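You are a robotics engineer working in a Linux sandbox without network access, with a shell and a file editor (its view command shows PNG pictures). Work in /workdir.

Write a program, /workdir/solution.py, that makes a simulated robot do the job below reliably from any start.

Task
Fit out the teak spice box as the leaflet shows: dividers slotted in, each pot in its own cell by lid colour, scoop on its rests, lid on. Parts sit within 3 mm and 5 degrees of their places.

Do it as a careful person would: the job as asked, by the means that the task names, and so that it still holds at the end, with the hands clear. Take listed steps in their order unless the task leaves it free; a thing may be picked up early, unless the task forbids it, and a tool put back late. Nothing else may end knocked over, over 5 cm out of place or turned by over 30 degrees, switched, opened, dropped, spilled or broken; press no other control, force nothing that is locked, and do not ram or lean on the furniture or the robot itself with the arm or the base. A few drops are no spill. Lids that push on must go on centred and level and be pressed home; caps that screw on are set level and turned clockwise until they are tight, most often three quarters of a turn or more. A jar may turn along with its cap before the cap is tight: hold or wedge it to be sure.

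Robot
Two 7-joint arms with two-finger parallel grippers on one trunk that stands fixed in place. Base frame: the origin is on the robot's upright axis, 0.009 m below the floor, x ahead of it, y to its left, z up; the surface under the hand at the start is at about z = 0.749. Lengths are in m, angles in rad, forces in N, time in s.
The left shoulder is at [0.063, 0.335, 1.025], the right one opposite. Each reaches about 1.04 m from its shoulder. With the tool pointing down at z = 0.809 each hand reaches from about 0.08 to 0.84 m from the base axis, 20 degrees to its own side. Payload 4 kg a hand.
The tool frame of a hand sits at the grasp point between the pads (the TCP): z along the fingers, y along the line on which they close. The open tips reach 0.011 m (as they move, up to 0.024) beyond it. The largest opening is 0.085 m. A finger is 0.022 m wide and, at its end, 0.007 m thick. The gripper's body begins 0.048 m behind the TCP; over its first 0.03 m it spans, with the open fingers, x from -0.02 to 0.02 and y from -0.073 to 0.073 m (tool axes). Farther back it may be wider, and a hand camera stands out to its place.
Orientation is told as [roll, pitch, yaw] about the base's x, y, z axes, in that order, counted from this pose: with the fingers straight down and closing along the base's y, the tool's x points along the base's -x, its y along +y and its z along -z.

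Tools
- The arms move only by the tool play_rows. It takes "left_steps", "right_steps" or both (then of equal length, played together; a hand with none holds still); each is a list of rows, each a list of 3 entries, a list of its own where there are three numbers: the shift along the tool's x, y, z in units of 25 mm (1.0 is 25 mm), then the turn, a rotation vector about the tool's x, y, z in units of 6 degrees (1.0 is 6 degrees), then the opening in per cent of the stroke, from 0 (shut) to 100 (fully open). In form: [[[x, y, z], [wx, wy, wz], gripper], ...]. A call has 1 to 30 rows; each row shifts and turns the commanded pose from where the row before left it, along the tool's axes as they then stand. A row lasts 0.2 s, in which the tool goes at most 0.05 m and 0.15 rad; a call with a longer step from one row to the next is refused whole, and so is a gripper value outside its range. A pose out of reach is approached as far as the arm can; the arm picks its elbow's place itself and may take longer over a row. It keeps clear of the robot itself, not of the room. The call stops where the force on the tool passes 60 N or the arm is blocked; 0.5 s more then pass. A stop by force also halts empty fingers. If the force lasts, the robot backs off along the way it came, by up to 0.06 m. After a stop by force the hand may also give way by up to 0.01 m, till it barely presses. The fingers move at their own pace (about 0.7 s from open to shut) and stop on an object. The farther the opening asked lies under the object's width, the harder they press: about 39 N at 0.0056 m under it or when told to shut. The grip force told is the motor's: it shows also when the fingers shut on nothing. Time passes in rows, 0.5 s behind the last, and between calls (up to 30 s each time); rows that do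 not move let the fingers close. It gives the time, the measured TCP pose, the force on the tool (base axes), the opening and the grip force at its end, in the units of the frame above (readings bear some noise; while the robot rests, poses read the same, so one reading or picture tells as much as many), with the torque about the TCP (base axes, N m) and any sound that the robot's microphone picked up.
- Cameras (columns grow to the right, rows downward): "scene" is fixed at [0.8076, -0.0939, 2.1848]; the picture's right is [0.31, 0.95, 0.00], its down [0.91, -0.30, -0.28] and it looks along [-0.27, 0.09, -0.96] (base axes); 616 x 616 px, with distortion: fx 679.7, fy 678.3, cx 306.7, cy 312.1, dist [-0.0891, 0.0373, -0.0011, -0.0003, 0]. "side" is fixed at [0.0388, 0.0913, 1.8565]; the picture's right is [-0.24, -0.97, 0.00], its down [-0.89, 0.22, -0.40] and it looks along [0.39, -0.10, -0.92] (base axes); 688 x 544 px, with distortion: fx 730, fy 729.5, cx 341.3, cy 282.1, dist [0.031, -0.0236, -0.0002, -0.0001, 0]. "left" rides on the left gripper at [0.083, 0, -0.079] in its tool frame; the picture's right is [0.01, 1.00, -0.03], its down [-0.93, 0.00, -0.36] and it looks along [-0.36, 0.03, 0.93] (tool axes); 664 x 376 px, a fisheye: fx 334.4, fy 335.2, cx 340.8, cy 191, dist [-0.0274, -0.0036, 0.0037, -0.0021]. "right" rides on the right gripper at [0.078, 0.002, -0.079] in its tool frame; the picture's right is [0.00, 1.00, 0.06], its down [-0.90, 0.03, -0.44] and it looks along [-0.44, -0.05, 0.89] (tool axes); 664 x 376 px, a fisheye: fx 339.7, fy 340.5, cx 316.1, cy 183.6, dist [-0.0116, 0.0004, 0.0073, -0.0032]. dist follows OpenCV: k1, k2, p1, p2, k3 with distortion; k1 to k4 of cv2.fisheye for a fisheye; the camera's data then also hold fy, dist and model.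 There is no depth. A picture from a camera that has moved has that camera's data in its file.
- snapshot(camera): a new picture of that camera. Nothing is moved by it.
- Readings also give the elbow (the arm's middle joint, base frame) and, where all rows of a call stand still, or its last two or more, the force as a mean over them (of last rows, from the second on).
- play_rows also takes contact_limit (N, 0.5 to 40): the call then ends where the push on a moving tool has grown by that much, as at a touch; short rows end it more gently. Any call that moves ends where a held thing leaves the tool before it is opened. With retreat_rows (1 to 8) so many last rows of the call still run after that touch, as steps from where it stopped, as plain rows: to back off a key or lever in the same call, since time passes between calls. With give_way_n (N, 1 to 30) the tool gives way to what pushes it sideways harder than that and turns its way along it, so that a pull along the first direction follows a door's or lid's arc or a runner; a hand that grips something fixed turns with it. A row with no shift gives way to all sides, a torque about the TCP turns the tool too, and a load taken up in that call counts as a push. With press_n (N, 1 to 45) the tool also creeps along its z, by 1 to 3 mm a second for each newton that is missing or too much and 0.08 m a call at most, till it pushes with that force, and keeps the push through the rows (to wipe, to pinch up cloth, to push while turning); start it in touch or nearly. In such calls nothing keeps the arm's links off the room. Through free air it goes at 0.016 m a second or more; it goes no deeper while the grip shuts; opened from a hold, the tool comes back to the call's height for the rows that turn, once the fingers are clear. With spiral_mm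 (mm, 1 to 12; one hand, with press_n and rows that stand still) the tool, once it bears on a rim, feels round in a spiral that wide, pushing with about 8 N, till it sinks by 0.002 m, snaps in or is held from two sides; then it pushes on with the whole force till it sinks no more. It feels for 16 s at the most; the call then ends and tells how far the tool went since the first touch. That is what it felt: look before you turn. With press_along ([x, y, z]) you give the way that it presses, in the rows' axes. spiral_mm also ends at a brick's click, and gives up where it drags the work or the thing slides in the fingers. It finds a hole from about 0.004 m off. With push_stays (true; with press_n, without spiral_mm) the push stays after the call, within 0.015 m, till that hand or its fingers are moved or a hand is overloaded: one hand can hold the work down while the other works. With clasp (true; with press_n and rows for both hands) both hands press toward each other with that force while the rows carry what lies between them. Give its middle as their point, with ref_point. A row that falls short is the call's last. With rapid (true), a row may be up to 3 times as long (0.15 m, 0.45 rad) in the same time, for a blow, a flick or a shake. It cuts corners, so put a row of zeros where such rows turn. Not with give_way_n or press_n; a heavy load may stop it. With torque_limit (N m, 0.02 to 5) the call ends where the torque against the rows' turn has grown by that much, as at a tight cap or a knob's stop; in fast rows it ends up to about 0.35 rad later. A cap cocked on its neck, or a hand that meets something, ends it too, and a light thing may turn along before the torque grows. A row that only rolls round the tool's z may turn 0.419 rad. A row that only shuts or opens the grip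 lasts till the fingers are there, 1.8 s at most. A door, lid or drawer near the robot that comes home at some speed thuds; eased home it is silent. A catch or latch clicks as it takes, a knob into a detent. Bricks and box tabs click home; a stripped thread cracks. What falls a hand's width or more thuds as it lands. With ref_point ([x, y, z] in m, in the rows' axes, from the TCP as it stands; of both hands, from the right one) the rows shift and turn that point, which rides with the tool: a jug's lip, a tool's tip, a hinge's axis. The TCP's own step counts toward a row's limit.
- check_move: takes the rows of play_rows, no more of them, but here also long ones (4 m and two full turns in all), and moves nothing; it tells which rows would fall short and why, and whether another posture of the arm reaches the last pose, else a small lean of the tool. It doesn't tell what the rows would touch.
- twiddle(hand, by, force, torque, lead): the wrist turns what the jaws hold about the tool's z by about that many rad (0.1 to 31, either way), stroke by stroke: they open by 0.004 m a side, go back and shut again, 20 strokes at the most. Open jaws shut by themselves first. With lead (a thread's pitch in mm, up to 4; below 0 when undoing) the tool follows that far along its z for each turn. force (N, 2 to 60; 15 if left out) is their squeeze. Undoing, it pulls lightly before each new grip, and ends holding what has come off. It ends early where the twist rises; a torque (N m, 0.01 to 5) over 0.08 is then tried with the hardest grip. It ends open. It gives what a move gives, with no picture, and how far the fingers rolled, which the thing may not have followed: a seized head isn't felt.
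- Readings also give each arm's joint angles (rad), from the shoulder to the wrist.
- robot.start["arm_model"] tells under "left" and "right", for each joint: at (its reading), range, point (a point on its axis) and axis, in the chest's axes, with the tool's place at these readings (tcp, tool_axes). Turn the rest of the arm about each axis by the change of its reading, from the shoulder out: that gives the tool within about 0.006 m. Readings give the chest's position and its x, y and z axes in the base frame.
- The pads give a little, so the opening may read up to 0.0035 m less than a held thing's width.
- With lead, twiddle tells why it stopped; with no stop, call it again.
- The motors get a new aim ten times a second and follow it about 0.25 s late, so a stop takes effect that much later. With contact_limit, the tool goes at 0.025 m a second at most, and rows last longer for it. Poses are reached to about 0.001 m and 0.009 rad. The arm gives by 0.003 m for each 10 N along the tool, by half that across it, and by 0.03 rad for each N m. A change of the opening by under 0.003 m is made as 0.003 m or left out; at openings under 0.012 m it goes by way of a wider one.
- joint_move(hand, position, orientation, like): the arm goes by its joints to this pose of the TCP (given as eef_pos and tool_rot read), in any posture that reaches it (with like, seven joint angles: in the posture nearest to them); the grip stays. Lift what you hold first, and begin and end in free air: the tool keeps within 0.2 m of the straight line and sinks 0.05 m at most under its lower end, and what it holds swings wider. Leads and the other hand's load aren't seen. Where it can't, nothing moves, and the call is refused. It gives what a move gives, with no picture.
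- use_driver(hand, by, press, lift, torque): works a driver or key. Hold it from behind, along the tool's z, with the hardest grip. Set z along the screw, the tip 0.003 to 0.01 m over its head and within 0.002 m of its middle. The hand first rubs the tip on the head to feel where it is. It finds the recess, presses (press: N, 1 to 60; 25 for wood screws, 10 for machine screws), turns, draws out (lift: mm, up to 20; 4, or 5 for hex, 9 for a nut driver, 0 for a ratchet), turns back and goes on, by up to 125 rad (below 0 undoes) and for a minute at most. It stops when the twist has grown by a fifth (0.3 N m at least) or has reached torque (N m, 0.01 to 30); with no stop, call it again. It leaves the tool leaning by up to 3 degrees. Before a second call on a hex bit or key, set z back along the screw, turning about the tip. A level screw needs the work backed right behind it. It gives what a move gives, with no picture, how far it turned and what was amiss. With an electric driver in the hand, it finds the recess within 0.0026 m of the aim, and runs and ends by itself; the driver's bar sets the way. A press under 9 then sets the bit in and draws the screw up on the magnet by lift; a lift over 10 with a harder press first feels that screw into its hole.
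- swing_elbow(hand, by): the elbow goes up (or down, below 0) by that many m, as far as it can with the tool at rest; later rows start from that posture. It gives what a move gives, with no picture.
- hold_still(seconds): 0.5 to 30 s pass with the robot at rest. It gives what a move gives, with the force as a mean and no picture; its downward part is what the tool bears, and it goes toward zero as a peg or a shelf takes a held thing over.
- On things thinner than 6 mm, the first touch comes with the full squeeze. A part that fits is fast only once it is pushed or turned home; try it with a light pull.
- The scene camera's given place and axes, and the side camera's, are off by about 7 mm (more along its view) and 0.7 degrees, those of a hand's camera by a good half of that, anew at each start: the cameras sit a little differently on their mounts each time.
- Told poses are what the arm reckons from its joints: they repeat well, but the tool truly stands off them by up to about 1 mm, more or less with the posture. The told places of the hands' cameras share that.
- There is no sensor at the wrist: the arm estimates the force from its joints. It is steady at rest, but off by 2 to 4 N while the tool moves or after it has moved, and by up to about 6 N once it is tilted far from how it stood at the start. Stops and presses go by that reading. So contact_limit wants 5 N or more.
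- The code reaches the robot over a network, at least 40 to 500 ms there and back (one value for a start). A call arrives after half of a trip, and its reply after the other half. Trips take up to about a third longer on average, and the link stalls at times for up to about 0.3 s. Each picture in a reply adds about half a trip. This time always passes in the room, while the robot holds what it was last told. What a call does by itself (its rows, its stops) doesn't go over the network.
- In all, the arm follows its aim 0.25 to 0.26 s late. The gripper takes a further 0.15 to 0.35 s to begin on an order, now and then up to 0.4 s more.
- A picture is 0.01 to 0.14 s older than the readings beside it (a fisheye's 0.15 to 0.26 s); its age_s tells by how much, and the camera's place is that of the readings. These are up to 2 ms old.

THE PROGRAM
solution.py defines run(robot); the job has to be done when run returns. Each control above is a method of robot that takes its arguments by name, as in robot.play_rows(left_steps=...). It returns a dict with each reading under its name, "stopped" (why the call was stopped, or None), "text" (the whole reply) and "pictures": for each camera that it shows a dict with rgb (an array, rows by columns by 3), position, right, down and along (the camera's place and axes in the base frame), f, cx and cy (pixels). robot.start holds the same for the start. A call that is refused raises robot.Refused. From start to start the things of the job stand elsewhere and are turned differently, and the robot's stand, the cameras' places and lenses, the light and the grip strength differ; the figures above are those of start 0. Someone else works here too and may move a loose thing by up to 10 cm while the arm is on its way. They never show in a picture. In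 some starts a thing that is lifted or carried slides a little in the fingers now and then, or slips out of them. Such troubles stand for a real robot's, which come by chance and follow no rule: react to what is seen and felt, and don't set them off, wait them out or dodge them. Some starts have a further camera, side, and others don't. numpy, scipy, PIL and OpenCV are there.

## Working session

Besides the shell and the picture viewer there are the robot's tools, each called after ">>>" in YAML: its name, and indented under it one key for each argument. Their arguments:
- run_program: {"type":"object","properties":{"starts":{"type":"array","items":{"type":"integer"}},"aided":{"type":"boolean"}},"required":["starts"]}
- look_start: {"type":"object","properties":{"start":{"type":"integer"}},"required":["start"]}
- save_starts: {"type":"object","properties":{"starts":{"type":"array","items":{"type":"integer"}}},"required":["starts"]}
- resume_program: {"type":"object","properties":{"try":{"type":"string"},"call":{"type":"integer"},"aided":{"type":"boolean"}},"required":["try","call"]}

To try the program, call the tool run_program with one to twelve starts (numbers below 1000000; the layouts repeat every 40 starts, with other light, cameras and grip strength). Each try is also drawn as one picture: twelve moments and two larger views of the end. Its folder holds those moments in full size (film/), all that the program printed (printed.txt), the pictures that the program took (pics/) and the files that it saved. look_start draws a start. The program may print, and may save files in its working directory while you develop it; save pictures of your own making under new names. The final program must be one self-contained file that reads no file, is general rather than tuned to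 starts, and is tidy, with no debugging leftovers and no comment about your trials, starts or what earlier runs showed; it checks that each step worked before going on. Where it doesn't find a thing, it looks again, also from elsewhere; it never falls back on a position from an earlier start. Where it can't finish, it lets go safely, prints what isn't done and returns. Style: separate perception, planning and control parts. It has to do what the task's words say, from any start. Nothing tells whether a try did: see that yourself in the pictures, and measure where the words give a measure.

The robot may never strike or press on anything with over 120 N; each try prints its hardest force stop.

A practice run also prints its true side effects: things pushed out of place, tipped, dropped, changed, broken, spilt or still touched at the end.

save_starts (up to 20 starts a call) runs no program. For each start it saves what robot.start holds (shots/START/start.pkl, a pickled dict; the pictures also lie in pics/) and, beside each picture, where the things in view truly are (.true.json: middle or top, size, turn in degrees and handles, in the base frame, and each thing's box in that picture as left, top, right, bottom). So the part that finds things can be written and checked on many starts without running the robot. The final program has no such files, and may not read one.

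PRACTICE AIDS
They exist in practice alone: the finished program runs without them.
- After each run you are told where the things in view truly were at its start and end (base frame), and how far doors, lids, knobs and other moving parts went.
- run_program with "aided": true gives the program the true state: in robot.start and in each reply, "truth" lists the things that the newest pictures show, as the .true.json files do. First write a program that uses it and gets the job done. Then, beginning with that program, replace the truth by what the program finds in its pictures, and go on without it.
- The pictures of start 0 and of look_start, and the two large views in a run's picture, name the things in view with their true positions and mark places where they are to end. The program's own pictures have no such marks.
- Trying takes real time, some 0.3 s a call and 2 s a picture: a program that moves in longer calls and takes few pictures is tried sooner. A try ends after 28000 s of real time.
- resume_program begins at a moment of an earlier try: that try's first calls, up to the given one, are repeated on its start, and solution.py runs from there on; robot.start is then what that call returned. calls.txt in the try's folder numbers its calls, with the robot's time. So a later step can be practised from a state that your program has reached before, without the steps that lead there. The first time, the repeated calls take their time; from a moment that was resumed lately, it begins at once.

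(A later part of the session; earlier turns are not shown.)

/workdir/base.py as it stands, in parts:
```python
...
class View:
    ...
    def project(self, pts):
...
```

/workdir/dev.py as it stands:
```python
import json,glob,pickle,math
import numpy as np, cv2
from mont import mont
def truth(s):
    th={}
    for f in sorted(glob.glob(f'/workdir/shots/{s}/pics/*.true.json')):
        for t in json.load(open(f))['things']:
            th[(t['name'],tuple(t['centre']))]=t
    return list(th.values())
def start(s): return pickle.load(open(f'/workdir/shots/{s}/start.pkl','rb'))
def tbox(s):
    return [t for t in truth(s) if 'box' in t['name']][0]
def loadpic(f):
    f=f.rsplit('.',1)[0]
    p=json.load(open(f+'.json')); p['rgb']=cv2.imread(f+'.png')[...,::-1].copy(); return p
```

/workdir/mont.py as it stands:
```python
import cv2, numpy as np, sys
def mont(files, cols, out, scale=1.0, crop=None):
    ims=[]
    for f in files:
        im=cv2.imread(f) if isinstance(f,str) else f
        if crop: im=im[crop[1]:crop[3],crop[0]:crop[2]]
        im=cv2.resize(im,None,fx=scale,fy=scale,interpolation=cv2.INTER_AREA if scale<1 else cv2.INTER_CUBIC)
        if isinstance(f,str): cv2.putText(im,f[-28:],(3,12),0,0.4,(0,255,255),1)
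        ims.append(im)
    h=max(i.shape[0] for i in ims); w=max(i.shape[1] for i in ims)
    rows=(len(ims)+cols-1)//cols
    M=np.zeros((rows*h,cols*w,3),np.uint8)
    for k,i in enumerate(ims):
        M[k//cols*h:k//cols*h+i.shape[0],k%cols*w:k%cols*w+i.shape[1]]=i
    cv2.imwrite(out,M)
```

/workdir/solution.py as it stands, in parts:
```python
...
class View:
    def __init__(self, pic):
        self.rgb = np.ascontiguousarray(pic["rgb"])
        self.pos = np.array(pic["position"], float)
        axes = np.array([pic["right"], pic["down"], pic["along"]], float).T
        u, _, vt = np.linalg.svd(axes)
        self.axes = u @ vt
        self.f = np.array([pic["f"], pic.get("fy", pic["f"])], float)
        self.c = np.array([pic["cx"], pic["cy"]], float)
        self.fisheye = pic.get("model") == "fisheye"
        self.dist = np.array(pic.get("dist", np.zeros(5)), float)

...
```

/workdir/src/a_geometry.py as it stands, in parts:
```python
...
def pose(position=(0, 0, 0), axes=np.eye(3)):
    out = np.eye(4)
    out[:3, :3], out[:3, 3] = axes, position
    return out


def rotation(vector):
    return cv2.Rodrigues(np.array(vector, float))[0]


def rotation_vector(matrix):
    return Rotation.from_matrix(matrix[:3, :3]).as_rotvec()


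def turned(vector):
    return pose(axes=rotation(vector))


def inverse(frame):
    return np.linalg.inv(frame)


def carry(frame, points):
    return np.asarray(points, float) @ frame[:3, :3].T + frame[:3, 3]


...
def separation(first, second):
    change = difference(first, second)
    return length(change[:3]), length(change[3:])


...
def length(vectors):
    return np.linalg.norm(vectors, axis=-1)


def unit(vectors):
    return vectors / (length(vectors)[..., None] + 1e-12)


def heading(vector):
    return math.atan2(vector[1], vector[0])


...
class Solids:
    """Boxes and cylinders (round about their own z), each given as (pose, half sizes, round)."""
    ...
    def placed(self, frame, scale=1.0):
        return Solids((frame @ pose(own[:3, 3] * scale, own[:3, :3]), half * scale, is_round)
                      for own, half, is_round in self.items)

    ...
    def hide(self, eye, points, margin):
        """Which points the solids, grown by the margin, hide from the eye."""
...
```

```bash
cd /workdir; cat > src/b_shapes.py <<'E'


# ======================================================================================
# Shapes of the parts (mm at scale 1; x away from the robot, y to its left, z up)
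# ======================================================================================

PITCH = 62.0                    # from cell to cell
GRID_X = 16.45                  # middle of the cells
FLOOR, LEDGE, RIM = 10.9, 32.1, 43.0
TROUGH_X, SCOOP_AXIS_Z = -96.4, 44.7
POT_HEIGHT, POT_RADIUS, CAP_FOOT, CAP_RADIUS = 63.0, 26.2, 43.5, 19.5
DIVIDER_HEIGHT, DIVIDER_HALF = 30.0, 2.65
HANDLE_RADIUS, BOWL_RADIUS = 6.3, 11.0
LID_HEIGHT, KNOB_TOP, KNOB_RADIUS = 48.0, 73.5, 12.0
MAT = 7.8 * MM                  # thickness of the mats on which the parts wait
SIGNS = (1, -1)
ALONG_Y = turned(-90 * DEG * EX)


@dataclass(eq=False)
class Shape:
    kind: str
    solids: Solids
    edges: np.ndarray           # rows of (middle, half extent) of short pieces of edge
    barrels: list = field(default_factory=list)     # (pose, radius, from, to, pieces) of round sides
    half_length: float = 0.0

    def edges_from(self, eye):
        """The edges, with the outlines that the round sides show to this eye."""
        found = [self.edges]
        for frame, radius, low, high, pieces in self.barrels:
            local = carry(inverse(frame), eye) / MM
            spread = math.acos(min(1.0, radius / (length(local[:2]) + 1e-9)))
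            for sign in SIGNS if spread > 0.5 else ():
                foot = rotation((heading(local) + sign * spread) * EZ)[:, 0] * radius
                found.append(line(carry(frame, foot + low * EZ), carry(frame, foot + high * EZ), pieces))
        return np.vstack(found)


def block(xs, ys, zs):
    low, high = np.array([xs, ys, zs], float).T * MM
    return pose((low + high) / 2), np.abs(high - low) / 2, False


def drum(radius, low, high, frame=np.eye(4)):
    return frame @ pose((low + high) / 2 * MM * EZ), np.array([radius, radius, (high - low) / 2]) * MM, True


def line(start, end, pieces):
    start, span = np.multiply(start, MM), np.subtract(end, start) * MM
    shares = (np.arange(pieces)[:, None] + 0.5) / pieces
    return np.c_[start + span * shares, np.tile(0.35 * span / pieces, (pieces, 1))]


def ring(radius, height, pieces):
    angles = np.arange(pieces) * 2 * math.pi / pieces
    spokes = np.c_[np.cos(angles), np.sin(angles), 0 * angles] * radius
    return np.c_[spokes + height * EZ, np.cross(EZ, spokes) * 0.09] * MM


def rectangle(half_x, half_y, height, pieces):
    corners = [(half_x, half_y), (-half_x, half_y), (-half_x, -half_y), (half_x, -half_y)]
    return np.vstack([line((*corners[i - 1], height), (*corners[i], height), pieces) for i in range(4)])


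def box_shape():
    side, back, wall, trough, front, groove = 121.35, 106.8, -73.9, -82.6, -110.2, 3.25
    solids = [block((-125.3, 125.3), (-140, 140), (0, FLOOR)), block((trough, wall), (-side, side), (0, RIM))]
    edges = [rectangle(125.3, 139.9, LEDGE, 8), rectangle(125.3, 139.9, 2.9, 8), rectangle(117.3, 131.9, LEDGE, 6)]
    for sign, inner in zip(SIGNS, (back, front)):
        solids += [block((inner, sign * 116), (-130.5, 130.5), (0, RIM)),
                   block((-116, 116), (sign * side, sign * 130.5), (0, RIM)),
                   block((inner, sign * 125.3), (-140, 140), (0, LEDGE)),
                   block((-125.3, 125.3), (sign * side, sign * 140), (0, LEDGE)),
                   block((front, trough), (sign * 26.7, sign * 33.3), (0, 40))]
        edges += [line((x, sign * 40, RIM), (x, sign * 118, RIM), 4) for x in (front, trough)]
        edges += [line((front, sign * side, RIM), (trough, sign * side, RIM), 2)]
        for z in (RIM, FLOOR):
            edges += [line((x - 25, sign * side, z), (x + 25, sign * side, z), 3)
                      for x in GRID_X + PITCH * np.arange(-1, 2)]
            edges += [line((x, y - 25, z), (x, y + 25, z), 3)
                      for x in (back, wall) for y in sign * PITCH * np.array([0.5, 1.5])]
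        lips = [(x, y + sign * groove) for x in (back, wall) for y in (-PITCH, 0, PITCH)]
        lips += [(GRID_X + x + sign * groove, y) for x in (-PITCH / 2, PITCH / 2) for y in (-side, side)]
        edges += [line((*lip, FLOOR + 4), (*lip, RIM - 5), 2) for lip in lips]
        edges += [line((x - 2.5, sign * y, 45.2), (x + 2.5, sign * y, 45.2), 1)
                  for x in (front + 3, trough - 3) for y in (26.7, 33.3)]
    return Shape("box", Solids(solids), np.vstack(edges))


def divider_shape(kind, half, notches, notched_edge):
    face, edges = DIVIDER_HALF, []
    for z in (0, DIVIDER_HEIGHT):
        cuts = sorted([-half, half] + [y + 4.5 * sign for y in notches for sign in SIGNS if z == notched_edge])
        edges += [line((x, start, z), (x, end, z), round((end - start) / 14))
                  for x in (-face, face) for start, end in zip(cuts[::2], cuts[1::2])]
        edges += [line((-face, y, z), (face, y, z), 2 if abs(y) == half else 1) for y in cuts]
    for x, sign in itertools.product((-face, face), SIGNS):
        edges.append(line((x, sign * half, 3), (x, sign * half, DIVIDER_HEIGHT), 2))
        edges += [line((x, y + sign * 3.2, 15), (x, y + sign * 3.2, 3 + 0.8 * notched_edge), 1) for y in notches]
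    solids = Solids([block((-face, face), (-half, half), (0, DIVIDER_HEIGHT))])
    return Shape(kind, solids, np.vstack(edges), half_length=half)


def pot_shape():
    edges = [ring(CAP_RADIUS, POT_HEIGHT, 32), ring(CAP_RADIUS, CAP_FOOT, 24), ring(25.2, 2.5, 24)]
    solids = Solids([drum(CAP_RADIUS, 38, POT_HEIGHT), drum(25.3, 2.5, 36)])
    barrels = [(pose(), CAP_RADIUS, CAP_FOOT, POT_HEIGHT, 2), (pose(), 25.8, 4, 34, 3)]
    return Shape("pot", solids, np.vstack(edges), barrels)


def scoop_shape():
    edges = [line((-3.5, 65.3, 1), (3.5, 65.3, 1), 2), line((-4, -65.3, -9.5), (4, -65.3, -9.5), 1)]
    edges += [line((sign * 7, -39.5, 0), (sign * 10.3, -44, 0), 1) for sign in SIGNS]
    solids = Solids([drum(HANDLE_RADIUS, -45, 62, ALONG_Y), drum(BOWL_RADIUS, -58, -46, ALONG_Y)])
    barrels = [(ALONG_Y, HANDLE_RADIUS, -36, 60, 9), (ALONG_Y, BOWL_RADIUS, -63, -46, 3)]
    return Shape("scoop", solids, np.vstack(edges), barrels, half_length=65.5)


def lid_shape():
    edges = [rectangle(x, y, z, 11) for x, y in ((126.0, 141.0), (118.95, 133.8)) for z in (0, LID_HEIGHT)]
    solids = [block((-119, 119), (-12.7, 12.7), (45, 47.8)), drum(KNOB_RADIUS, 52, KNOB_TOP)]
    for sign in SIGNS:
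        edges.append(line((-118, sign * 12.7, 47.8), (118, sign * 12.7, 47.8), 14))
        solids += [block((sign * 118.95, sign * 126), (-141, 141), (0, LID_HEIGHT)),
                   block((-126, 126), (sign * 133.8, sign * 141), (0, LID_HEIGHT))]
    return Shape("lid", Solids(solids), np.vstack(edges))


BOX, POT, SCOOP, LID = box_shape(), pot_shape(), scoop_shape(), lid_shape()
SHORT = divider_shape("short divider", 93.6, (-PITCH / 2, PITCH / 2), DIVIDER_HEIGHT)
LONG = divider_shape("long divider", 124.6, (-PITCH, 0, PITCH), 0)


@dataclass(eq=False)
class Thing:
    shape: Shape
    frame: np.ndarray
    scale: float
    name: str = ""

    def solids(self):
        return self.shape.solids.placed(self.frame, self.scale)

    def points(self, local_mm):
        return carry(self.frame, np.multiply(local_mm, MM * self.scale))


def solids_of(things):
    return Solids(item for thing in things for item in thing.solids().items)


STROKE = 0.085
FINGERS_DOWN = np.diag([-1.0, 1.0, -1.0])


def tip_reach(opening):
    """How far the finger tips stand beyond the TCP; they swing on links."""
    return math.sqrt(0.0575 ** 2 - (opening / 2 - 0.0057) ** 2) - 0.033


def gripper_solids(opening):
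    """Fingers, body and wrist in the tool frame."""
    inner, tip = opening / 2 / MM, tip_reach(opening) / MM
    solids = [block((-20, 20), (-73, 73), (-78, -48)), drum(45, -330, -78)]
    for sign in SIGNS:
        solids += [block((-11, 11), (sign * inner, sign * (inner + 7)), (tip - 38, tip)),
                   block((-9, 9), (sign * inner, sign * (inner + 12.5)), (tip - 38, tip - 10)),
                   block((-17, 17), (sign * inner, sign * (inner + 32)), (-48, tip - 38))]
    return Solids(solids)
E
cat > src/c_view.py <<'E'


# ======================================================================================
# Perception: pictures
# ======================================================================================

def camera_frame(picture):
    left, _, right = np.linalg.svd(np.array([picture["right"], picture["down"], picture["along"]], float).T)
    return pose(picture["position"], left @ right)


class View:
    """A picture with its camera's pose and lens, and the parts of the robot that stand in its way."""

    def __init__(self, picture, camera, blockers, correction):
        self.camera, self.blockers = camera, blockers
        self.rgb = np.asarray(picture["rgb"], np.float32)
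        self.frame = camera_frame(picture) @ correction
        self.focal = np.array([picture["f"], picture.get("fy", picture["f"])])
        self.centre = np.array([picture["cx"], picture["cy"]])
        self.fisheye = picture.get("model") == "fisheye"
        self.distortion = np.array(picture.get("dist", np.zeros(5)))

    @property
    def eye(self):
        return self.frame[:3, 3]

    def lens(self, local):
        """Pixels of points given in the camera's own axes."""
        x, y, z = np.moveaxis(local, -1, 0)
        k = self.distortion
        if self.fisheye:
            radius = np.hypot(x, y) + 1e-12
            angle = np.arctan2(radius, z)
            gain = angle * np.polyval([k[3], k[2], k[1], k[0], 1], np.minimum(angle ** 2, 1.7)) / radius
            across, down = x * gain, y * gain
        else:
            x, y = x / np.maximum(z, 1e-3), y / np.maximum(z, 1e-3)
            square = np.minimum(x * x + y * y, 1.0)
            gain = np.polyval([k[4], k[1], k[0], 1], square)
            across = x * gain + 2 * k[2] * x * y + k[3] * (square + 2 * x * x)
            down = y * gain + k[2] * (square + 2 * y * y) + 2 * k[3] * x * y
        return np.stack([across, down], -1) * self.focal + self.centre

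    def pixels(self, points):
        return self.lens(carry(inverse(self.frame), points))

    def holds(self, pixels, border=5):
        inside = ((pixels > border) & (pixels < np.array(self.rgb.shape[1::-1]) - 1 - border)).all(-1)
        return inside & (length((pixels - self.centre) / self.focal) < 0.97)

    def sees(self, points, others=Solids()):
        return self.holds(self.pixels(points)) & ~(self.blockers + others).hide(self.eye, points, 0.5 * MM)

    def colours(self, pixels, interpolation=cv2.INTER_LINEAR):
        grid = np.atleast_3d(pixels.reshape(len(pixels), -1, 2)).astype(np.float32)
        found = cv2.remap(self.rgb, grid, None, interpolation, borderMode=cv2.BORDER_REPLICATE)
        return found.reshape(pixels.shape[:-1] + (3,))

    def flattened(self, points):
        """The picture laid on a grid of points, and where on the grid it tells something."""
        pixels = self.pixels(points)
        coarse = points[::6, ::6]
        hidden = self.blockers.hide(self.eye, coarse, 3 * MM).reshape(coarse.shape[:2])
        hidden = hidden.repeat(6, 0).repeat(6, 1)[:points.shape[0], :points.shape[1]]
        return self.colours(pixels), self.holds(pixels) & ~hidden
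E
cat > src/f_reach.py <<'E'


# ======================================================================================
# Planning: reach and paths
# ======================================================================================

def pointing_down(yaw, pitch=0.0):
    return rotation(yaw * EZ) @ rotation(pitch * EY) @ FINGERS_DOWN


class Reach:
    """Where one arm works at ease, judged by the place of its wrist with the elbow up."""

    def __init__(self, start, side):
        model = start["arm_model"][side]
        joints = np.array(model["point"])
        self.shoulder = joints[1] + start["chest position"]
        self.upper, self.fore = length(joints[3] - joints[1]), length(joints[5] - joints[3])
        self.hand = length(joints[5] - model["tcp"])
        bend = model["range"][3][1]
        self.nearest = length([self.upper + self.fore * math.cos(bend), self.fore * math.sin(bend)]) + 0.012
        self.farthest = self.upper + self.fore - 0.012

    def wrist(self, frame):
        """The wrist as seen from the shoulder."""
        return frame[:3, 3] - self.hand * frame[:3, 2] - self.shoulder

    def bearing(self, point):
        return heading(point - self.shoulder)

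    def margin(self, frame):
        span = length(self.wrist(frame))
        return min(span - self.nearest, self.farthest - span)

    def strain(self, frame):
        """0 at ease, about 1 close to a joint's end, infinite out of reach."""
        margin = self.margin(frame)
        if margin < 0:
            return math.inf
        wrist = self.wrist(frame)
        span = length(wrist)
        along = (span ** 2 + self.upper ** 2 - self.fore ** 2) / (2 * span)
        upward = unit(np.cross(np.cross(wrist, EZ), wrist))
        forearm = unit(wrist - along * unit(wrist) - math.sqrt(self.upper ** 2 - along ** 2) * upward)
        bend = math.acos(np.clip(forearm @ frame[:3, 2], -1, 1))
        roll = abs(self.split(frame)[1] - heading(wrist) + math.pi)
        return max(0.0, 1 - margin / 0.04) ** 2 + max(0.0, bend - 1.65) ** 2 * 10 + max(0.0, roll - 2.2) ** 2 * 2.5

    def split(self, frame):
        """The tool's lean as a rotation vector, and its yaw, counted within the wrist's range."""
        axis = np.cross(-EZ, frame[:3, 2])
        slant = unit(axis) * math.atan2(length(axis), -frame[2, 2])
        yaw = heading(-rotation(-slant) @ frame[:3, 0])
        return slant, (yaw - heading(self.wrist(frame))) % (-2 * math.pi) + heading(self.wrist(frame))

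    def drawn_in(self, frame):
        """The frame, shifted level toward or away from the shoulder until the wrist gets there."""
        wrist = self.wrist(frame)
        span = np.clip(length(wrist), self.nearest - 0.005, self.farthest + 0.005)
        level = wrist * [1, 1, 0]
        return pose(unit(level) * math.sqrt(max(span ** 2 - wrist[2] ** 2, 1e-4)) - level) @ frame

    def path(self, start, goal, step):
        """Frames from start to goal, at most a step apart, that set off and arrive softly."""
        first, last = (np.r_[frame[:3, 3], self.split(frame)[0], self.split(frame)[1]] for frame in (start, goal))
        change = last - first
        if separation(start, goal)[1] < 0.6:
            change[6] = math.remainder(change[6], 2 * math.pi)
        even = max(length(change[:3]) / step, (length(change[3:6]) + abs(change[6])) / 0.13, 1.0)
        count = math.ceil(even) + (4 if even > 2 else 2)
        speeds = np.minimum(np.minimum(np.arange(1, count + 1), np.arange(count, 0, -1)), 3)
        states = first + np.outer(np.cumsum(speeds) / speeds.sum(), change)
        frames = [pose(state[:3], rotation(state[3:6]) @ pointing_down(state[6])) for state in states]
        return [self.drawn_in(frame) for frame in frames[:-1]] + [goal]

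    def looking(self, mount, target, distance, yaw, pitch):
        """A tool frame whose camera looks at the target, swung about the target as far as the reach demands."""
        axes = pointing_down(yaw, pitch)
        sight = mount[:3, :3] @ unit(np.array([0, -0.05, 1]))
        offset = -axes @ (mount[:3, 3] + distance * sight)
        hinge = unit(np.cross(EZ, target - self.shoulder))
        swings = [rotation(angle * DEG * hinge) for angle in sorted(range(-45, 46, 3), key=abs)]
        frames = [pose(target + swing @ offset, swing @ axes) for swing in swings]
        return next((frame for frame in frames if self.margin(frame) > 0.025 and self.strain(frame) < 1.5),
                    self.drawn_in(frames[0]))
E
cat > src/h_hand.py <<'E'


# ======================================================================================
# Control: one hand
# ======================================================================================

class Hand:
    """Moves one arm by tool frames, and keeps its readings and its camera's calibration."""

    def __init__(self, robot, side, readings):
        self.robot, self.side, self.readings = robot, side, readings
        self.reach = Reach(robot.start, side)
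        self.mount = inverse(self.frame) @ camera_frame(robot.start["pictures"][side])
        self.correction = pose()
        self.opening = min(self.width, STROKE)

    @property
    def frame(self):
        axes = Rotation.from_euler("xyz", self.readings[self.side + "_tool_rot"]).as_matrix()
        return pose(self.readings[self.side + "_eef_pos"], axes @ FINGERS_DOWN)

    @property
    def width(self):
        return self.readings[self.side + "_width"]

    @property
    def force(self):
        return np.array(self.readings[self.side + "_force"])

    def solids(self):
        return gripper_solids(self.width).placed(self.frame)

    def play(self, frames, **options):
        """Goes through the frames, a row each. Returns why the robot stopped early, or None."""
        rows, before = [], self.frame
        for frame in frames:
            step = inverse(before) @ frame
            shift, turn = step[:3, 3], rotation_vector(step)
            parts = max(1, math.ceil(length(shift) / 0.049), math.ceil(length(turn) / 0.148))
            rows += [[(rotation(-turn * part / parts) @ shift / parts / 0.025).tolist(),
                      (turn / parts / (6 * DEG)).tolist(), 100 * self.opening / STROKE] for part in range(parts)]
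            before = frame
        for first in range(0, len(rows), 30):
            reply = self.robot.play_rows(**{self.side + "_steps": rows[first:first + 30]}, **options)
            self.readings.update(reply)
            if reply["stopped"]:
                return reply["stopped"]
        return None

    def move(self, *goals, step=0.045, rest=0, **options):
        frames = [self.frame]
        for goal in goals:
            frames += self.reach.path(frames[-1], goal, step)
        return self.play(frames[1:] + frames[-1:] * rest, **options)

    def grip(self, opening):
        self.opening = float(np.clip(opening, 0, STROKE))
        self.play([self.frame] * 2)

    def unwind(self, goal):
        """Goes by the joints to a frame in free air, with the elbow up and the wrist in mid range."""
        sign = 1 if self.side == "right" else -1
        bearing = heading(self.reach.wrist(goal))
        like = [sign * bearing, 0.4, 0.0, 1.4, 0.0, 1.3, sign * (self.reach.split(goal)[1] - bearing + math.pi)]
        angles = Rotation.from_matrix(goal[:3, :3] @ FINGERS_DOWN).as_euler("xyz")
        try:
            self.readings.update(self.robot.joint_move(
                hand=self.side, position=goal[:3, 3].tolist(), orientation=angles.tolist(), like=like))
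        except self.robot.Refused:
            pass
        self.move(goal, rest=1)
E
cat > ex3.py <<'E'
import pickle
def run(robot):
    readings = dict(robot.start)
    H = {s: Hand(robot, s, readings) for s in ("left", "right")}
    log = []
    def shot(h, tag, goal=None):
        cam = h if isinstance(h, str) else h.side
        r = robot.snapshot(camera=cam)
        log.append((tag, cam, {k: v for k, v in readings.items() if k not in ("pictures", "text")}, r["pictures"][cam], r.get("truth")))
        if goal is not None:
            e = separation(h.frame, goal)
            if e[0] > 0.002 or max(abs(np.array(readings[cam + "_joint angles"]))[[2, 4]]) > 1.2: print(tag, cam, np.round(e, 3), readings[cam + "_joint angles"])
    def look(h, tag, target, dist, yaw, pitch, rel=False):
        target = np.array(target)
        g = h.reach.looking(h.mount, target, dist, yaw * DEG + (h.reach.bearing(target) if rel else 0), pitch * DEG)
        s = h.move(g, rest=2)
        if s: print(tag, s)
        shot(h, tag, g)
    park = {s: H[s].reach.looking(H[s].mount, np.array([0.52, y, 0.78]), 0.45, yaw * DEG, 0) for s, y, yaw in (("left", 0.12, -90), ("right", -0.12, -270))}
    for s in ("right", "left"):
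        H[s].unwind(park[s])
    for s in ("right", "left"): shot(H[s], "over", park[s])
    shot("scene", "over")
    b = [t for t in log[-1][4] if "box" in t["name"]][0]
    B = np.array(b["centre"])
    for s, g in (("right", -1), ("left", 1)):
        h = H[s]
        seq = [(-50, -15), (-100, 25), (-170, 5), (-230, 25), (-290, -15)]
        for yaw, pitch in seq[::g]:
            look(h, "cal", B, 0.30, yaw, pitch, True)
        if s == "right":
            look(h, "leaf", B + [0.26, 0, 0.10], 0.36, -20, -25)
        M = B + [-0.06, g * 0.32, 0.01]
        for yaw, pitch, dx in [(-255, 15, -0.05), (-180, 15, 0.06), (-100, 15, -0.03)][::g]:
            look(h, "mat", M + [dx, 0, 0], 0.36, yaw, pitch)
        h.move(park[s])
    pickle.dump(log, open("log.pkl", "wb"))
E
cat src/[abcfh]_*.py ex3.py > solution.py; python3 -c "import solution"
```

```text
(no output)
```

>>> run_program:
  starts: [1,2,26,29]
  aided: true

```text
start 1: the program ran to its end; ended at 119 s after 43 calls; force stops 0; side effects: none; picture: runs/006_start1/film.png
truly, at the start (base frame, m): teak spice box middle [0.672, -0.076, 0.772], turned -91.0 degrees; short divider middle [0.441, -0.419, 0.773], turned 91.0 degrees; short divider middle [0.478, -0.418, 0.773], turned 91.0 degrees; short divider middle [0.515, -0.417, 0.773], turned 91.0 degrees; long divider middle [0.473, 0.239, 0.773], turned 90.0 degrees; long divider middle [0.51, 0.239, 0.773], turned 90.0 degrees; turmeric pot middle [0.616, 0.295, 0.79], turned 164.0 degrees; pepper pot middle [0.616, 0.376, 0.79], turned -90.0 degrees; chilli pot middle [0.7, 0.373, 0.79], turned -101.0 degrees; salt pot middle [0.716, 0.187, 0.79], turned 141.0 degrees; cardamom pot middle [0.789, 0.271, 0.79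], turned 151.0 degrees; urad dal pot middle [0.61, 0.121, 0.79], turned -169.0 degrees; cloves pot middle [0.695, 0.107, 0.79], turned -27.0 degrees; toor dal pot middle [0.772, 0.346, 0.79], turned -33.0 degrees; cumin pot middle [0.624, 0.204, 0.79], turned 107.0 degrees; hing pot middle [0.785, 0.2, 0.79], turned -61.0 degrees
truly, at the end (base frame, m): teak spice box middle [0.672, -0.076, 0.772], turned -91.0 degrees; short divider middle [0.441, -0.419, 0.773], turned 91.0 degrees; short divider middle [0.478, -0.418, 0.773], turned 91.0 degrees; short divider middle [0.515, -0.417, 0.773], turned 91.0 degrees; long divider middle [0.473, 0.239, 0.773], turned 90.0 degrees; long divider middle [0.51, 0.239, 0.773], turned 90.0 degrees; turmeric pot middle [0.616, 0.295, 0.79], turned 164.0 degrees; pepper pot middle [0.616, 0.376, 0.79], turned -90.0 degrees; chilli pot middle [0.7, 0.373, 0.79], turned -101.0 degrees; salt pot middle [0.716, 0.187, 0.79], turned 141.0 degrees; cardamom pot middle [0.789, 0.271, 0.79], turned 151.0 degrees; urad dal pot middle [0.61, 0.121, 0.79], turned -169.0 degrees; cloves pot middle [0.695, 0.107, 0.79], turned -27.0 degrees; toor dal pot middle [0.772, 0.346, 0.79], turned -33.0 degrees; cumin pot middle [0.624, 0.204, 0.79], turned 107.0 degrees; hing pot middle [0.785, 0.2, 0.79], turned -61.0 degrees
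cal left [0.002 0.005] [0.403, 0.92, -0.005, 0.717, -0.229, 1.384, -2.056]
cal left [0.047 0.435] [0.742, 0.867, 0.11, 0.827, 0.119, 1.269, -1.878]
cal left [0.025 0.269] [0.515, 0.929, -0.572, 0.806, 0.634, 1.344, 1.332]
mat stopped in row 11 (left hand): the arm was blocked (upper arm on something outside); the commanded pose is now the measured one
mat left [0.131 0.334] [-0.136, 0.562, -0.672, 1.368, 0.246, 1.134, 1.115]

start 2: the program ran to its end; ended at 111 s after 43 calls; force stops 0; side effects: none; picture: runs/006_start2/film.png
truly, at the start (base frame, m): teak spice box middle [0.456, -0.001, 0.768], turned -93.0 degrees; short divider middle [0.238, -0.314, 0.769], turned 88.0 degrees; short divider middle [0.28, -0.3, 0.769], turned 94.0 degrees; short divider middle [0.313, -0.317, 0.769], turned -92.0 degrees; long divider middle [0.272, 0.313, 0.769], turned 87.0 degrees; long divider middle [0.309, 0.311, 0.769], turned 87.0 degrees; turmeric pot middle [0.593, 0.175, 0.786], turned 101.0 degrees; pepper pot middle [0.497, 0.426, 0.786], turned -123.0 degrees; chilli pot middle [0.511, 0.286, 0.786], turned -109.0 degrees; salt pot middle [0.409, 0.255, 0.786], turned 145.0 degrees; cardamom pot middle [0.574, 0.266, 0.786], turned -91.0 degrees; urad dal pot middle [0.499, 0.17, 0.786], turned 110.0 degrees; cloves pot middle [0.499, 0.351, 0.786], turned -127.0 degrees; toor dal pot middle [0.576, 0.354, 0.786], turned -156.0 degrees; cumin pot middle [0.587, 0.422, 0.786], turned -93.0 degrees; hing pot middle [0.427, 0.479, 0.782], turned 32.0 degrees
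truly, at the end (base frame, m): teak spice box middle [0.456, -0.001, 0.768], turned -93.0 degrees; short divider middle [0.238, -0.314, 0.769], turned 88.0 degrees; short divider middle [0.28, -0.3, 0.769], turned 94.0 degrees; short divider middle [0.313, -0.317, 0.769], turned -92.0 degrees; long divider middle [0.272, 0.313, 0.769], turned 87.0 degrees; long divider middle [0.309, 0.311, 0.769], turned 87.0 degrees; turmeric pot middle [0.593, 0.175, 0.786], turned 101.0 degrees; pepper pot middle [0.497, 0.426, 0.786], turned -123.0 degrees; chilli pot middle [0.511, 0.286, 0.786], turned -109.0 degrees; salt pot middle [0.409, 0.255, 0.786], turned 145.0 degrees; cardamom pot middle [0.574, 0.266, 0.786], turned -91.0 degrees; urad dal pot middle [0.499, 0.17, 0.786], turned 110.0 degrees; cloves pot middle [0.499, 0.351, 0.786], turned -127.0 degrees; toor dal pot middle [0.576, 0.354, 0.786], turned -156.0 degrees; cumin pot middle [0.587, 0.422, 0.786], turned -93.0 degrees; hing pot middle [0.427, 0.479, 0.782], turned 32.0 degrees

start 26: the program ran to its end; ended at 106 s after 43 calls; force stops 0; side effects: none; picture: runs/006_start26/film.png
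truly, at the start (base frame, m): teak spice box middle [0.718, -0.062, 0.755], turned -77.0 degrees; short divider middle [0.486, -0.367, 0.756], turned 85.0 degrees; short divider middle [0.508, -0.375, 0.756], turned 84.0 degrees; short divider middle [0.54, -0.378, 0.756], turned 84.0 degrees; long divider middle [0.543, 0.241, 0.756], turned 89.0 degrees; long divider middle [0.575, 0.24, 0.756], turned 89.0 degrees; turmeric pot middle [0.75, 0.331, 0.771], turned -16.0 degrees; pepper pot middle [0.681, 0.21, 0.771], turned -50.0 degrees; chilli pot middle [0.685, 0.27, 0.771], turned -55.0 degrees; salt pot middle [0.668, 0.142, 0.771], turned 26.0 degrees; cardamom pot middle [0.818, 0.198, 0.771], turned -173.0 degrees; urad dal pot middle [0.755, 0.142, 0.771], turned 81.0 degrees; cloves pot middle [0.679, 0.33, 0.771], turned -73.0 degrees; toor dal pot middle [0.826, 0.323, 0.771], turned 83.0 degrees; cumin pot middle [0.742, 0.261, 0.771], turned 140.0 degrees; hing pot middle [0.813, 0.14, 0.771], turned -144.0 degrees
truly, at the end (base frame, m): teak spice box middle [0.718, -0.062, 0.755], turned -77.0 degrees; short divider middle [0.486, -0.367, 0.756], turned 85.0 degrees; short divider middle [0.508, -0.375, 0.756], turned 84.0 degrees; short divider middle [0.54, -0.378, 0.756], turned 84.0 degrees; long divider middle [0.543, 0.241, 0.756], turned 89.0 degrees; long divider middle [0.575, 0.24, 0.756], turned 89.0 degrees; turmeric pot middle [0.75, 0.331, 0.771], turned -16.0 degrees; pepper pot middle [0.681, 0.21, 0.771], turned -50.0 degrees; chilli pot middle [0.685, 0.27, 0.771], turned -55.0 degrees; salt pot middle [0.668, 0.142, 0.771], turned 26.0 degrees; cardamom pot middle [0.818, 0.198, 0.771], turned -173.0 degrees; urad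 dal pot middle [0.755, 0.142, 0.771], turned 81.0 degrees; cloves pot middle [0.679, 0.33, 0.771], turned -73.0 degrees; toor dal pot middle [0.826, 0.323, 0.771], turned 83.0 degrees; cumin pot middle [0.742, 0.261, 0.771], turned 140.0 degrees; hing pot middle [0.813, 0.14, 0.771], turned -144.0 degrees
mat right [0.003 0.008] [-0.468, 0.77, -0.663, 0.953, 0.19, 1.477, 1.358]
cal left [0.006 0.062] [0.857, 0.977, 0.209, 0.733, 0.281, 1.262, -1.758]
mat stopped in row 19 (left hand): the arm was blocked (upper arm on something outside); the commanded pose is now the measured one
mat left [0.013 0.022] [-0.264, 0.574, -0.461, 1.239, 0.003, 1.285, 1.211]

start 29: the program ran to its end; ended at 94 s after 43 calls; force stops 0; side effects: none; picture: runs/006_start29/film.png
truly, at the start (base frame, m): teak spice box middle [0.717, -0.034, 0.752], turned -82.0 degrees; short divider middle [0.466, -0.342, 0.753], turned 91.0 degrees; short divider middle [0.494, -0.343, 0.753], turned 86.0 degrees; short divider middle [0.532, -0.34, 0.753], turned 91.0 degrees; long divider middle [0.511, 0.296, 0.753], turned 84.0 degrees; long divider middle [0.539, 0.304, 0.753], turned -92.0 degrees; turmeric pot middle [0.708, 0.18, 0.767], turned 132.0 degrees; pepper pot middle [0.794, 0.401, 0.767], turned 25.0 degrees; chilli pot middle [0.639, 0.35, 0.767], turned -120.0 degrees; salt pot middle [0.634, 0.408, 0.767], turned -157.0 degrees; cardamom pot middle [0.784, 0.189, 0.767], turned 91.0 degrees; urad dal pot middle [0.643, 0.284, 0.767], turned 20.0 degrees; cloves pot middle [0.702, 0.397, 0.767], turned 157.0 degrees; toor dal pot middle [0.637, 0.217, 0.767], turned -81.0 degrees; cumin pot middle [0.724, 0.335, 0.767], turned -66.0 degrees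; hing pot middle [0.781, 0.349, 0.767], turned 16.0 degrees
truly, at the end (base frame, m): teak spice box middle [0.717, -0.034, 0.752], turned -82.0 degrees; short divider middle [0.466, -0.342, 0.753], turned 91.0 degrees; short divider middle [0.494, -0.343, 0.753], turned 86.0 degrees; short divider middle [0.532, -0.34, 0.753], turned 91.0 degrees; long divider middle [0.511, 0.296, 0.753], turned 84.0 degrees; long divider middle [0.539, 0.304, 0.753], turned -92.0 degrees; turmeric pot middle [0.708, 0.18, 0.767], turned 132.0 degrees; pepper pot middle [0.794, 0.401, 0.767], turned 25.0 degrees; chilli pot middle [0.639, 0.35, 0.767], turned -120.0 degrees; salt pot middle [0.634, 0.408, 0.767], turned -157.0 degrees; cardamom pot middle [0.784, 0.189, 0.767], turned 91.0 degrees; urad dal pot middle [0.643, 0.284, 0.767], turned 20.0 degrees; cloves pot middle [0.702, 0.397, 0.767], turned 157.0 degrees; toor dal pot middle [0.637, 0.217, 0.767], turned -81.0 degrees; cumin pot middle [0.724, 0.335, 0.767], turned -66.0 degrees; hing pot middle [0.781, 0.349, 0.767], turned 16.0 degrees
cal left [0.025 0.21 ] [0.822, 0.934, 0.347, 0.82, 0.07, 1.194, -1.749]
cal left [0.008 0.092] [0.565, 0.942, -0.386, 0.822, 0.581, 1.306, 1.44]
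```

```bash
cd /workdir; cat runs/006_start1/calls.txt | tr '\n' ';' | sed 's/play_rows/p/g; s/snapshot/S/g'; ls runs/006_start1/film; python3 - <<'E'
from dev import *
for s in [1,26,29,2]:
    st=start(s); print(s,[(c,st['pictures'][c]['position']) for c in('scene','side')], st['arm_model']['left']['point'][:2], st['chest position'])
log=pickle.load(open('runs/006_start1/log.pkl','rb'))
for l in log[12:]: print(l[0],l[2]['left_eef_pos'],l[2]['left_tool_rot'],l[2]['left_elbow'],l[2]['right_eef_pos'],l[2]['right_elbow'],l[2]['left_force'])
E
```

```text
1 13.2 s joint_move;2 14.8 s p;3 29.6 s joint_move;4 31.3 s p;5 31.6 s S;6 32.1 s S;7 32.7 s S;8 35.9 s p;9 36.2 s S;10 41.0 s p;11 41.4 s S;12 46.0 s p;13 46.3 s S;14 51.1 s p;15 51.5 s S;16 56.1 s p;17 56.4 s S;18 59.6 s p;19 60.0 s S;20 65.4 s p;21 65.8 s S;22 70.8 s p;23 71.2 s S;24 76.0 s p;25 76.3 s S;26 79.3 s p;27 82.7 s p;28 83.0 s S;29 86.1 s p;30 86.5 s S;31 91.5 s p;32 91.8 s S;33 96.3 s p;34 96.6 s S;35 100.4 s p;36 100.8 s S;37 104.7 s p;38 105.0 s S;39 110.3 s p;40 110.6 s S;41 115.6 s p;42 116.0 s S;43 118.6 s p;00_0s.png
01_30s.png
02_33s.png
03_46s.png
04_52s.png
05_65s.png
06_71s.png
07_83s.png
08_91s.png
09_105s.png
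10_110s.png
11_119s.png
1 [('scene', array([ 0.3463, -0.0356,  1.9303])), ('side', array([ 0.8795, -0.8716,  1.9744]))] [[0.06, 0.33, -0.1284], [0.0594, 0.3353, 0.0]] [0.0, -0.0, 1.0247]
26 [('scene', array([0.2308, 0.007 , 1.8102])), ('side', array([0.7763, 0.6082, 1.5681]))] [[0.06, 0.33, -0.1284], [0.0626, 0.3347, 0.0]] [-0.0, 0.0001, 1.0249]
29 [('scene', array([ 0.3591, -0.0573,  1.8603])), ('side', array([ 0.4256, -0.7612,  1.5086]))] [[0.06, 0.33, -0.1284], [0.0627, 0.3346, 0.0]] [0.0001, -0.0002, 1.0248]
2 [('scene', array([0.5772, 0.016 , 2.316 ])), ('side', array([ 0.1215, -0.8269,  1.4536]))] [[0.06, 0.33, -0.1284], [0.0585, 0.3352, 0.0]] [-0.0, -0.0001, 1.0246]
cal [0.6625, -0.0056, 0.9599] [-0.005, -0.26, -1.461] [0.3701, 0.2039, 1.2799] [0.5356, -0.1888, 1.1213] [0.2289, -0.2599, 1.4038] [-1.1, -0.4, 0.8]
cal [0.6241, -0.0674, 0.9592] [0.23, 0.14, -1.951] [0.301, 0.1169, 1.296] [0.5355, -0.1889, 1.1212] [0.2289, -0.2599, 1.4038] [0.5, 1.2, -0.4]
cal [0.6472, -0.0576, 0.9717] [0.024, 0.242, 2.725] [0.3451, 0.1838, 1.2979] [0.5355, -0.1889, 1.1213] [0.2289, -0.2599, 1.4038] [-0.3, -0.8, -0.9]
cal [0.6669, -0.0067, 0.9623] [-0.003, 0.435, 1.677] [0.3989, 0.308, 1.2719] [0.5355, -0.1888, 1.1213] [0.2289, -0.2599, 1.4038] [0.1, -1.6, -2.1]
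cal [0.6141, -0.0869, 0.9589] [-0.193, -0.141, 0.88] [0.3549, 0.1711, 1.279] [0.5355, -0.1887, 1.1213] [0.2289, -0.2599, 1.4038] [0.9, 0.7, 0.9]
mat [0.5738, 0.1482, 1.0078] [-0.131, 0.175, 1.508] [0.2782, 0.367, 1.3829] [0.5351, -0.1879, 1.121] [0.2289, -0.2599, 1.4038] [-0.2, -0.1, 0.1]
mat [0.6414, 0.2464, 1.0407] [0.002, 0.258, 3.141] [0.2629, 0.3248, 1.3941] [0.5351, -0.1879, 1.121] [0.2289, -0.2599, 1.4038] [-1.2, 0.5, -0.4]
mat [0.5747, 0.2143, 1.0413] [0.0, 0.265, -1.746] [0.264, 0.232, 1.3791] [0.5351, -0.1879, 1.121] [0.2289, -0.2599, 1.4038] [-0.9, 1.4, 0.2]
```

View /workdir/runs/006_start1/film.png

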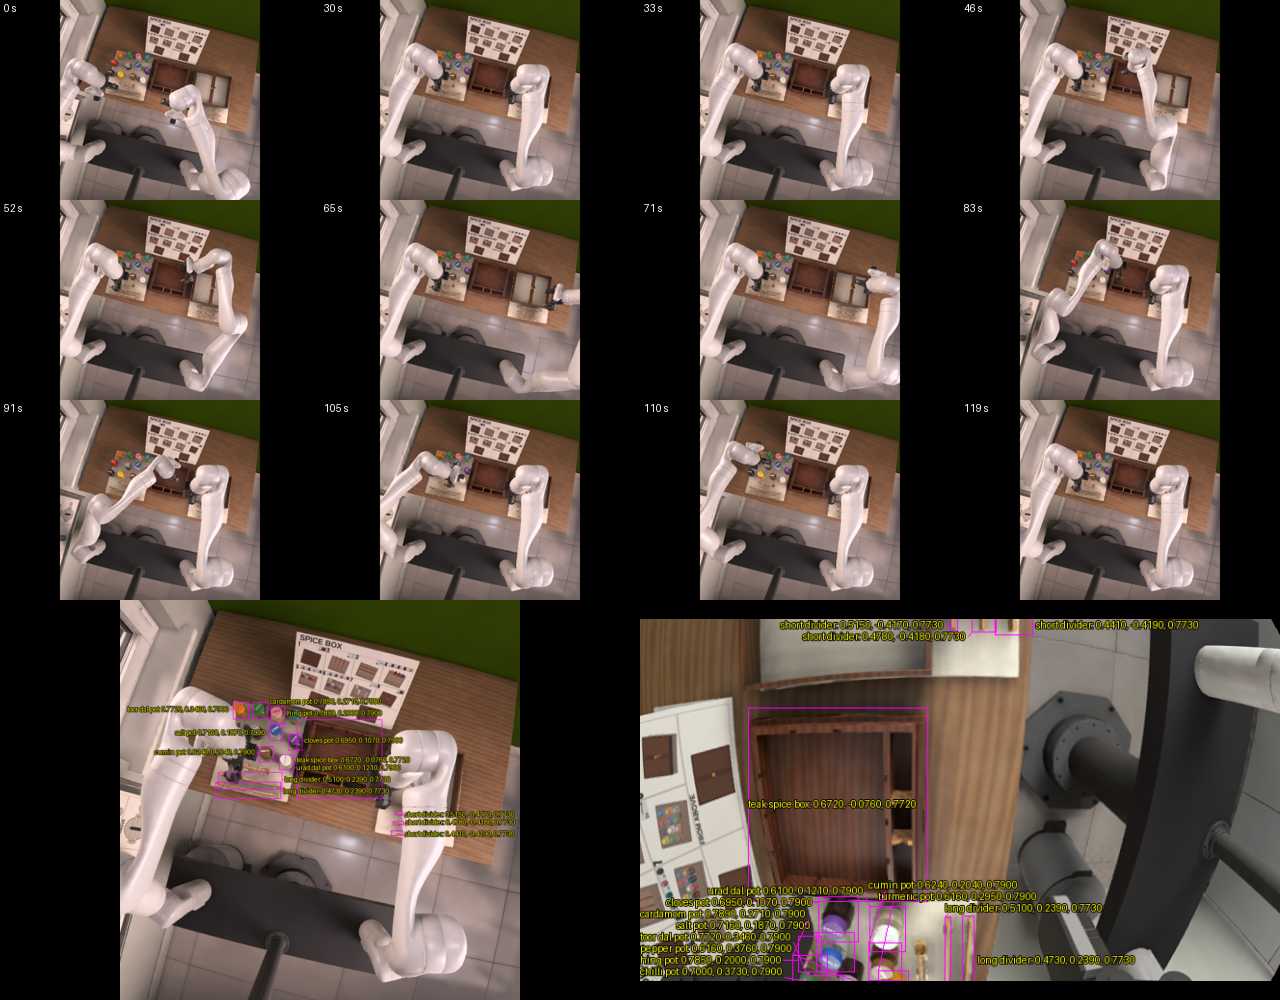

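```bash
cd /workdir; python3 - <<'E'
from dev import *; from base import View
ims=[]
for s,c in [(1,'side'),(39,'side'),(39,'scene'),(26,'scene'),(12,'side'),(21,'side')]:
    v=View(start(s)['pictures'][c]); im=v.rgb[...,::-1].copy(); print(s,c,v.pos)
    for y in (0.4,0.5,0.6):
        p=v.project(np.array([[x,y,0.74] for x in np.linspace(0.3,1,20)])).astype(np.int32); cv2.polylines(im,[p],False,(0,255,255),1)
    ims.append(im)
mont(ims,3,'v/a.png',0.85)
E
```

```text
1 side [ 0.8795 -0.8716  1.9744]
39 side [ 0.1295 -0.9142  1.4306]
39 scene [0.2702 0.0849 1.9134]
26 scene [0.2308 0.007  1.8102]
12 side [ 0.2254 -0.899   1.425 ]
21 side [-0.0378 -0.301   2.2449]
```

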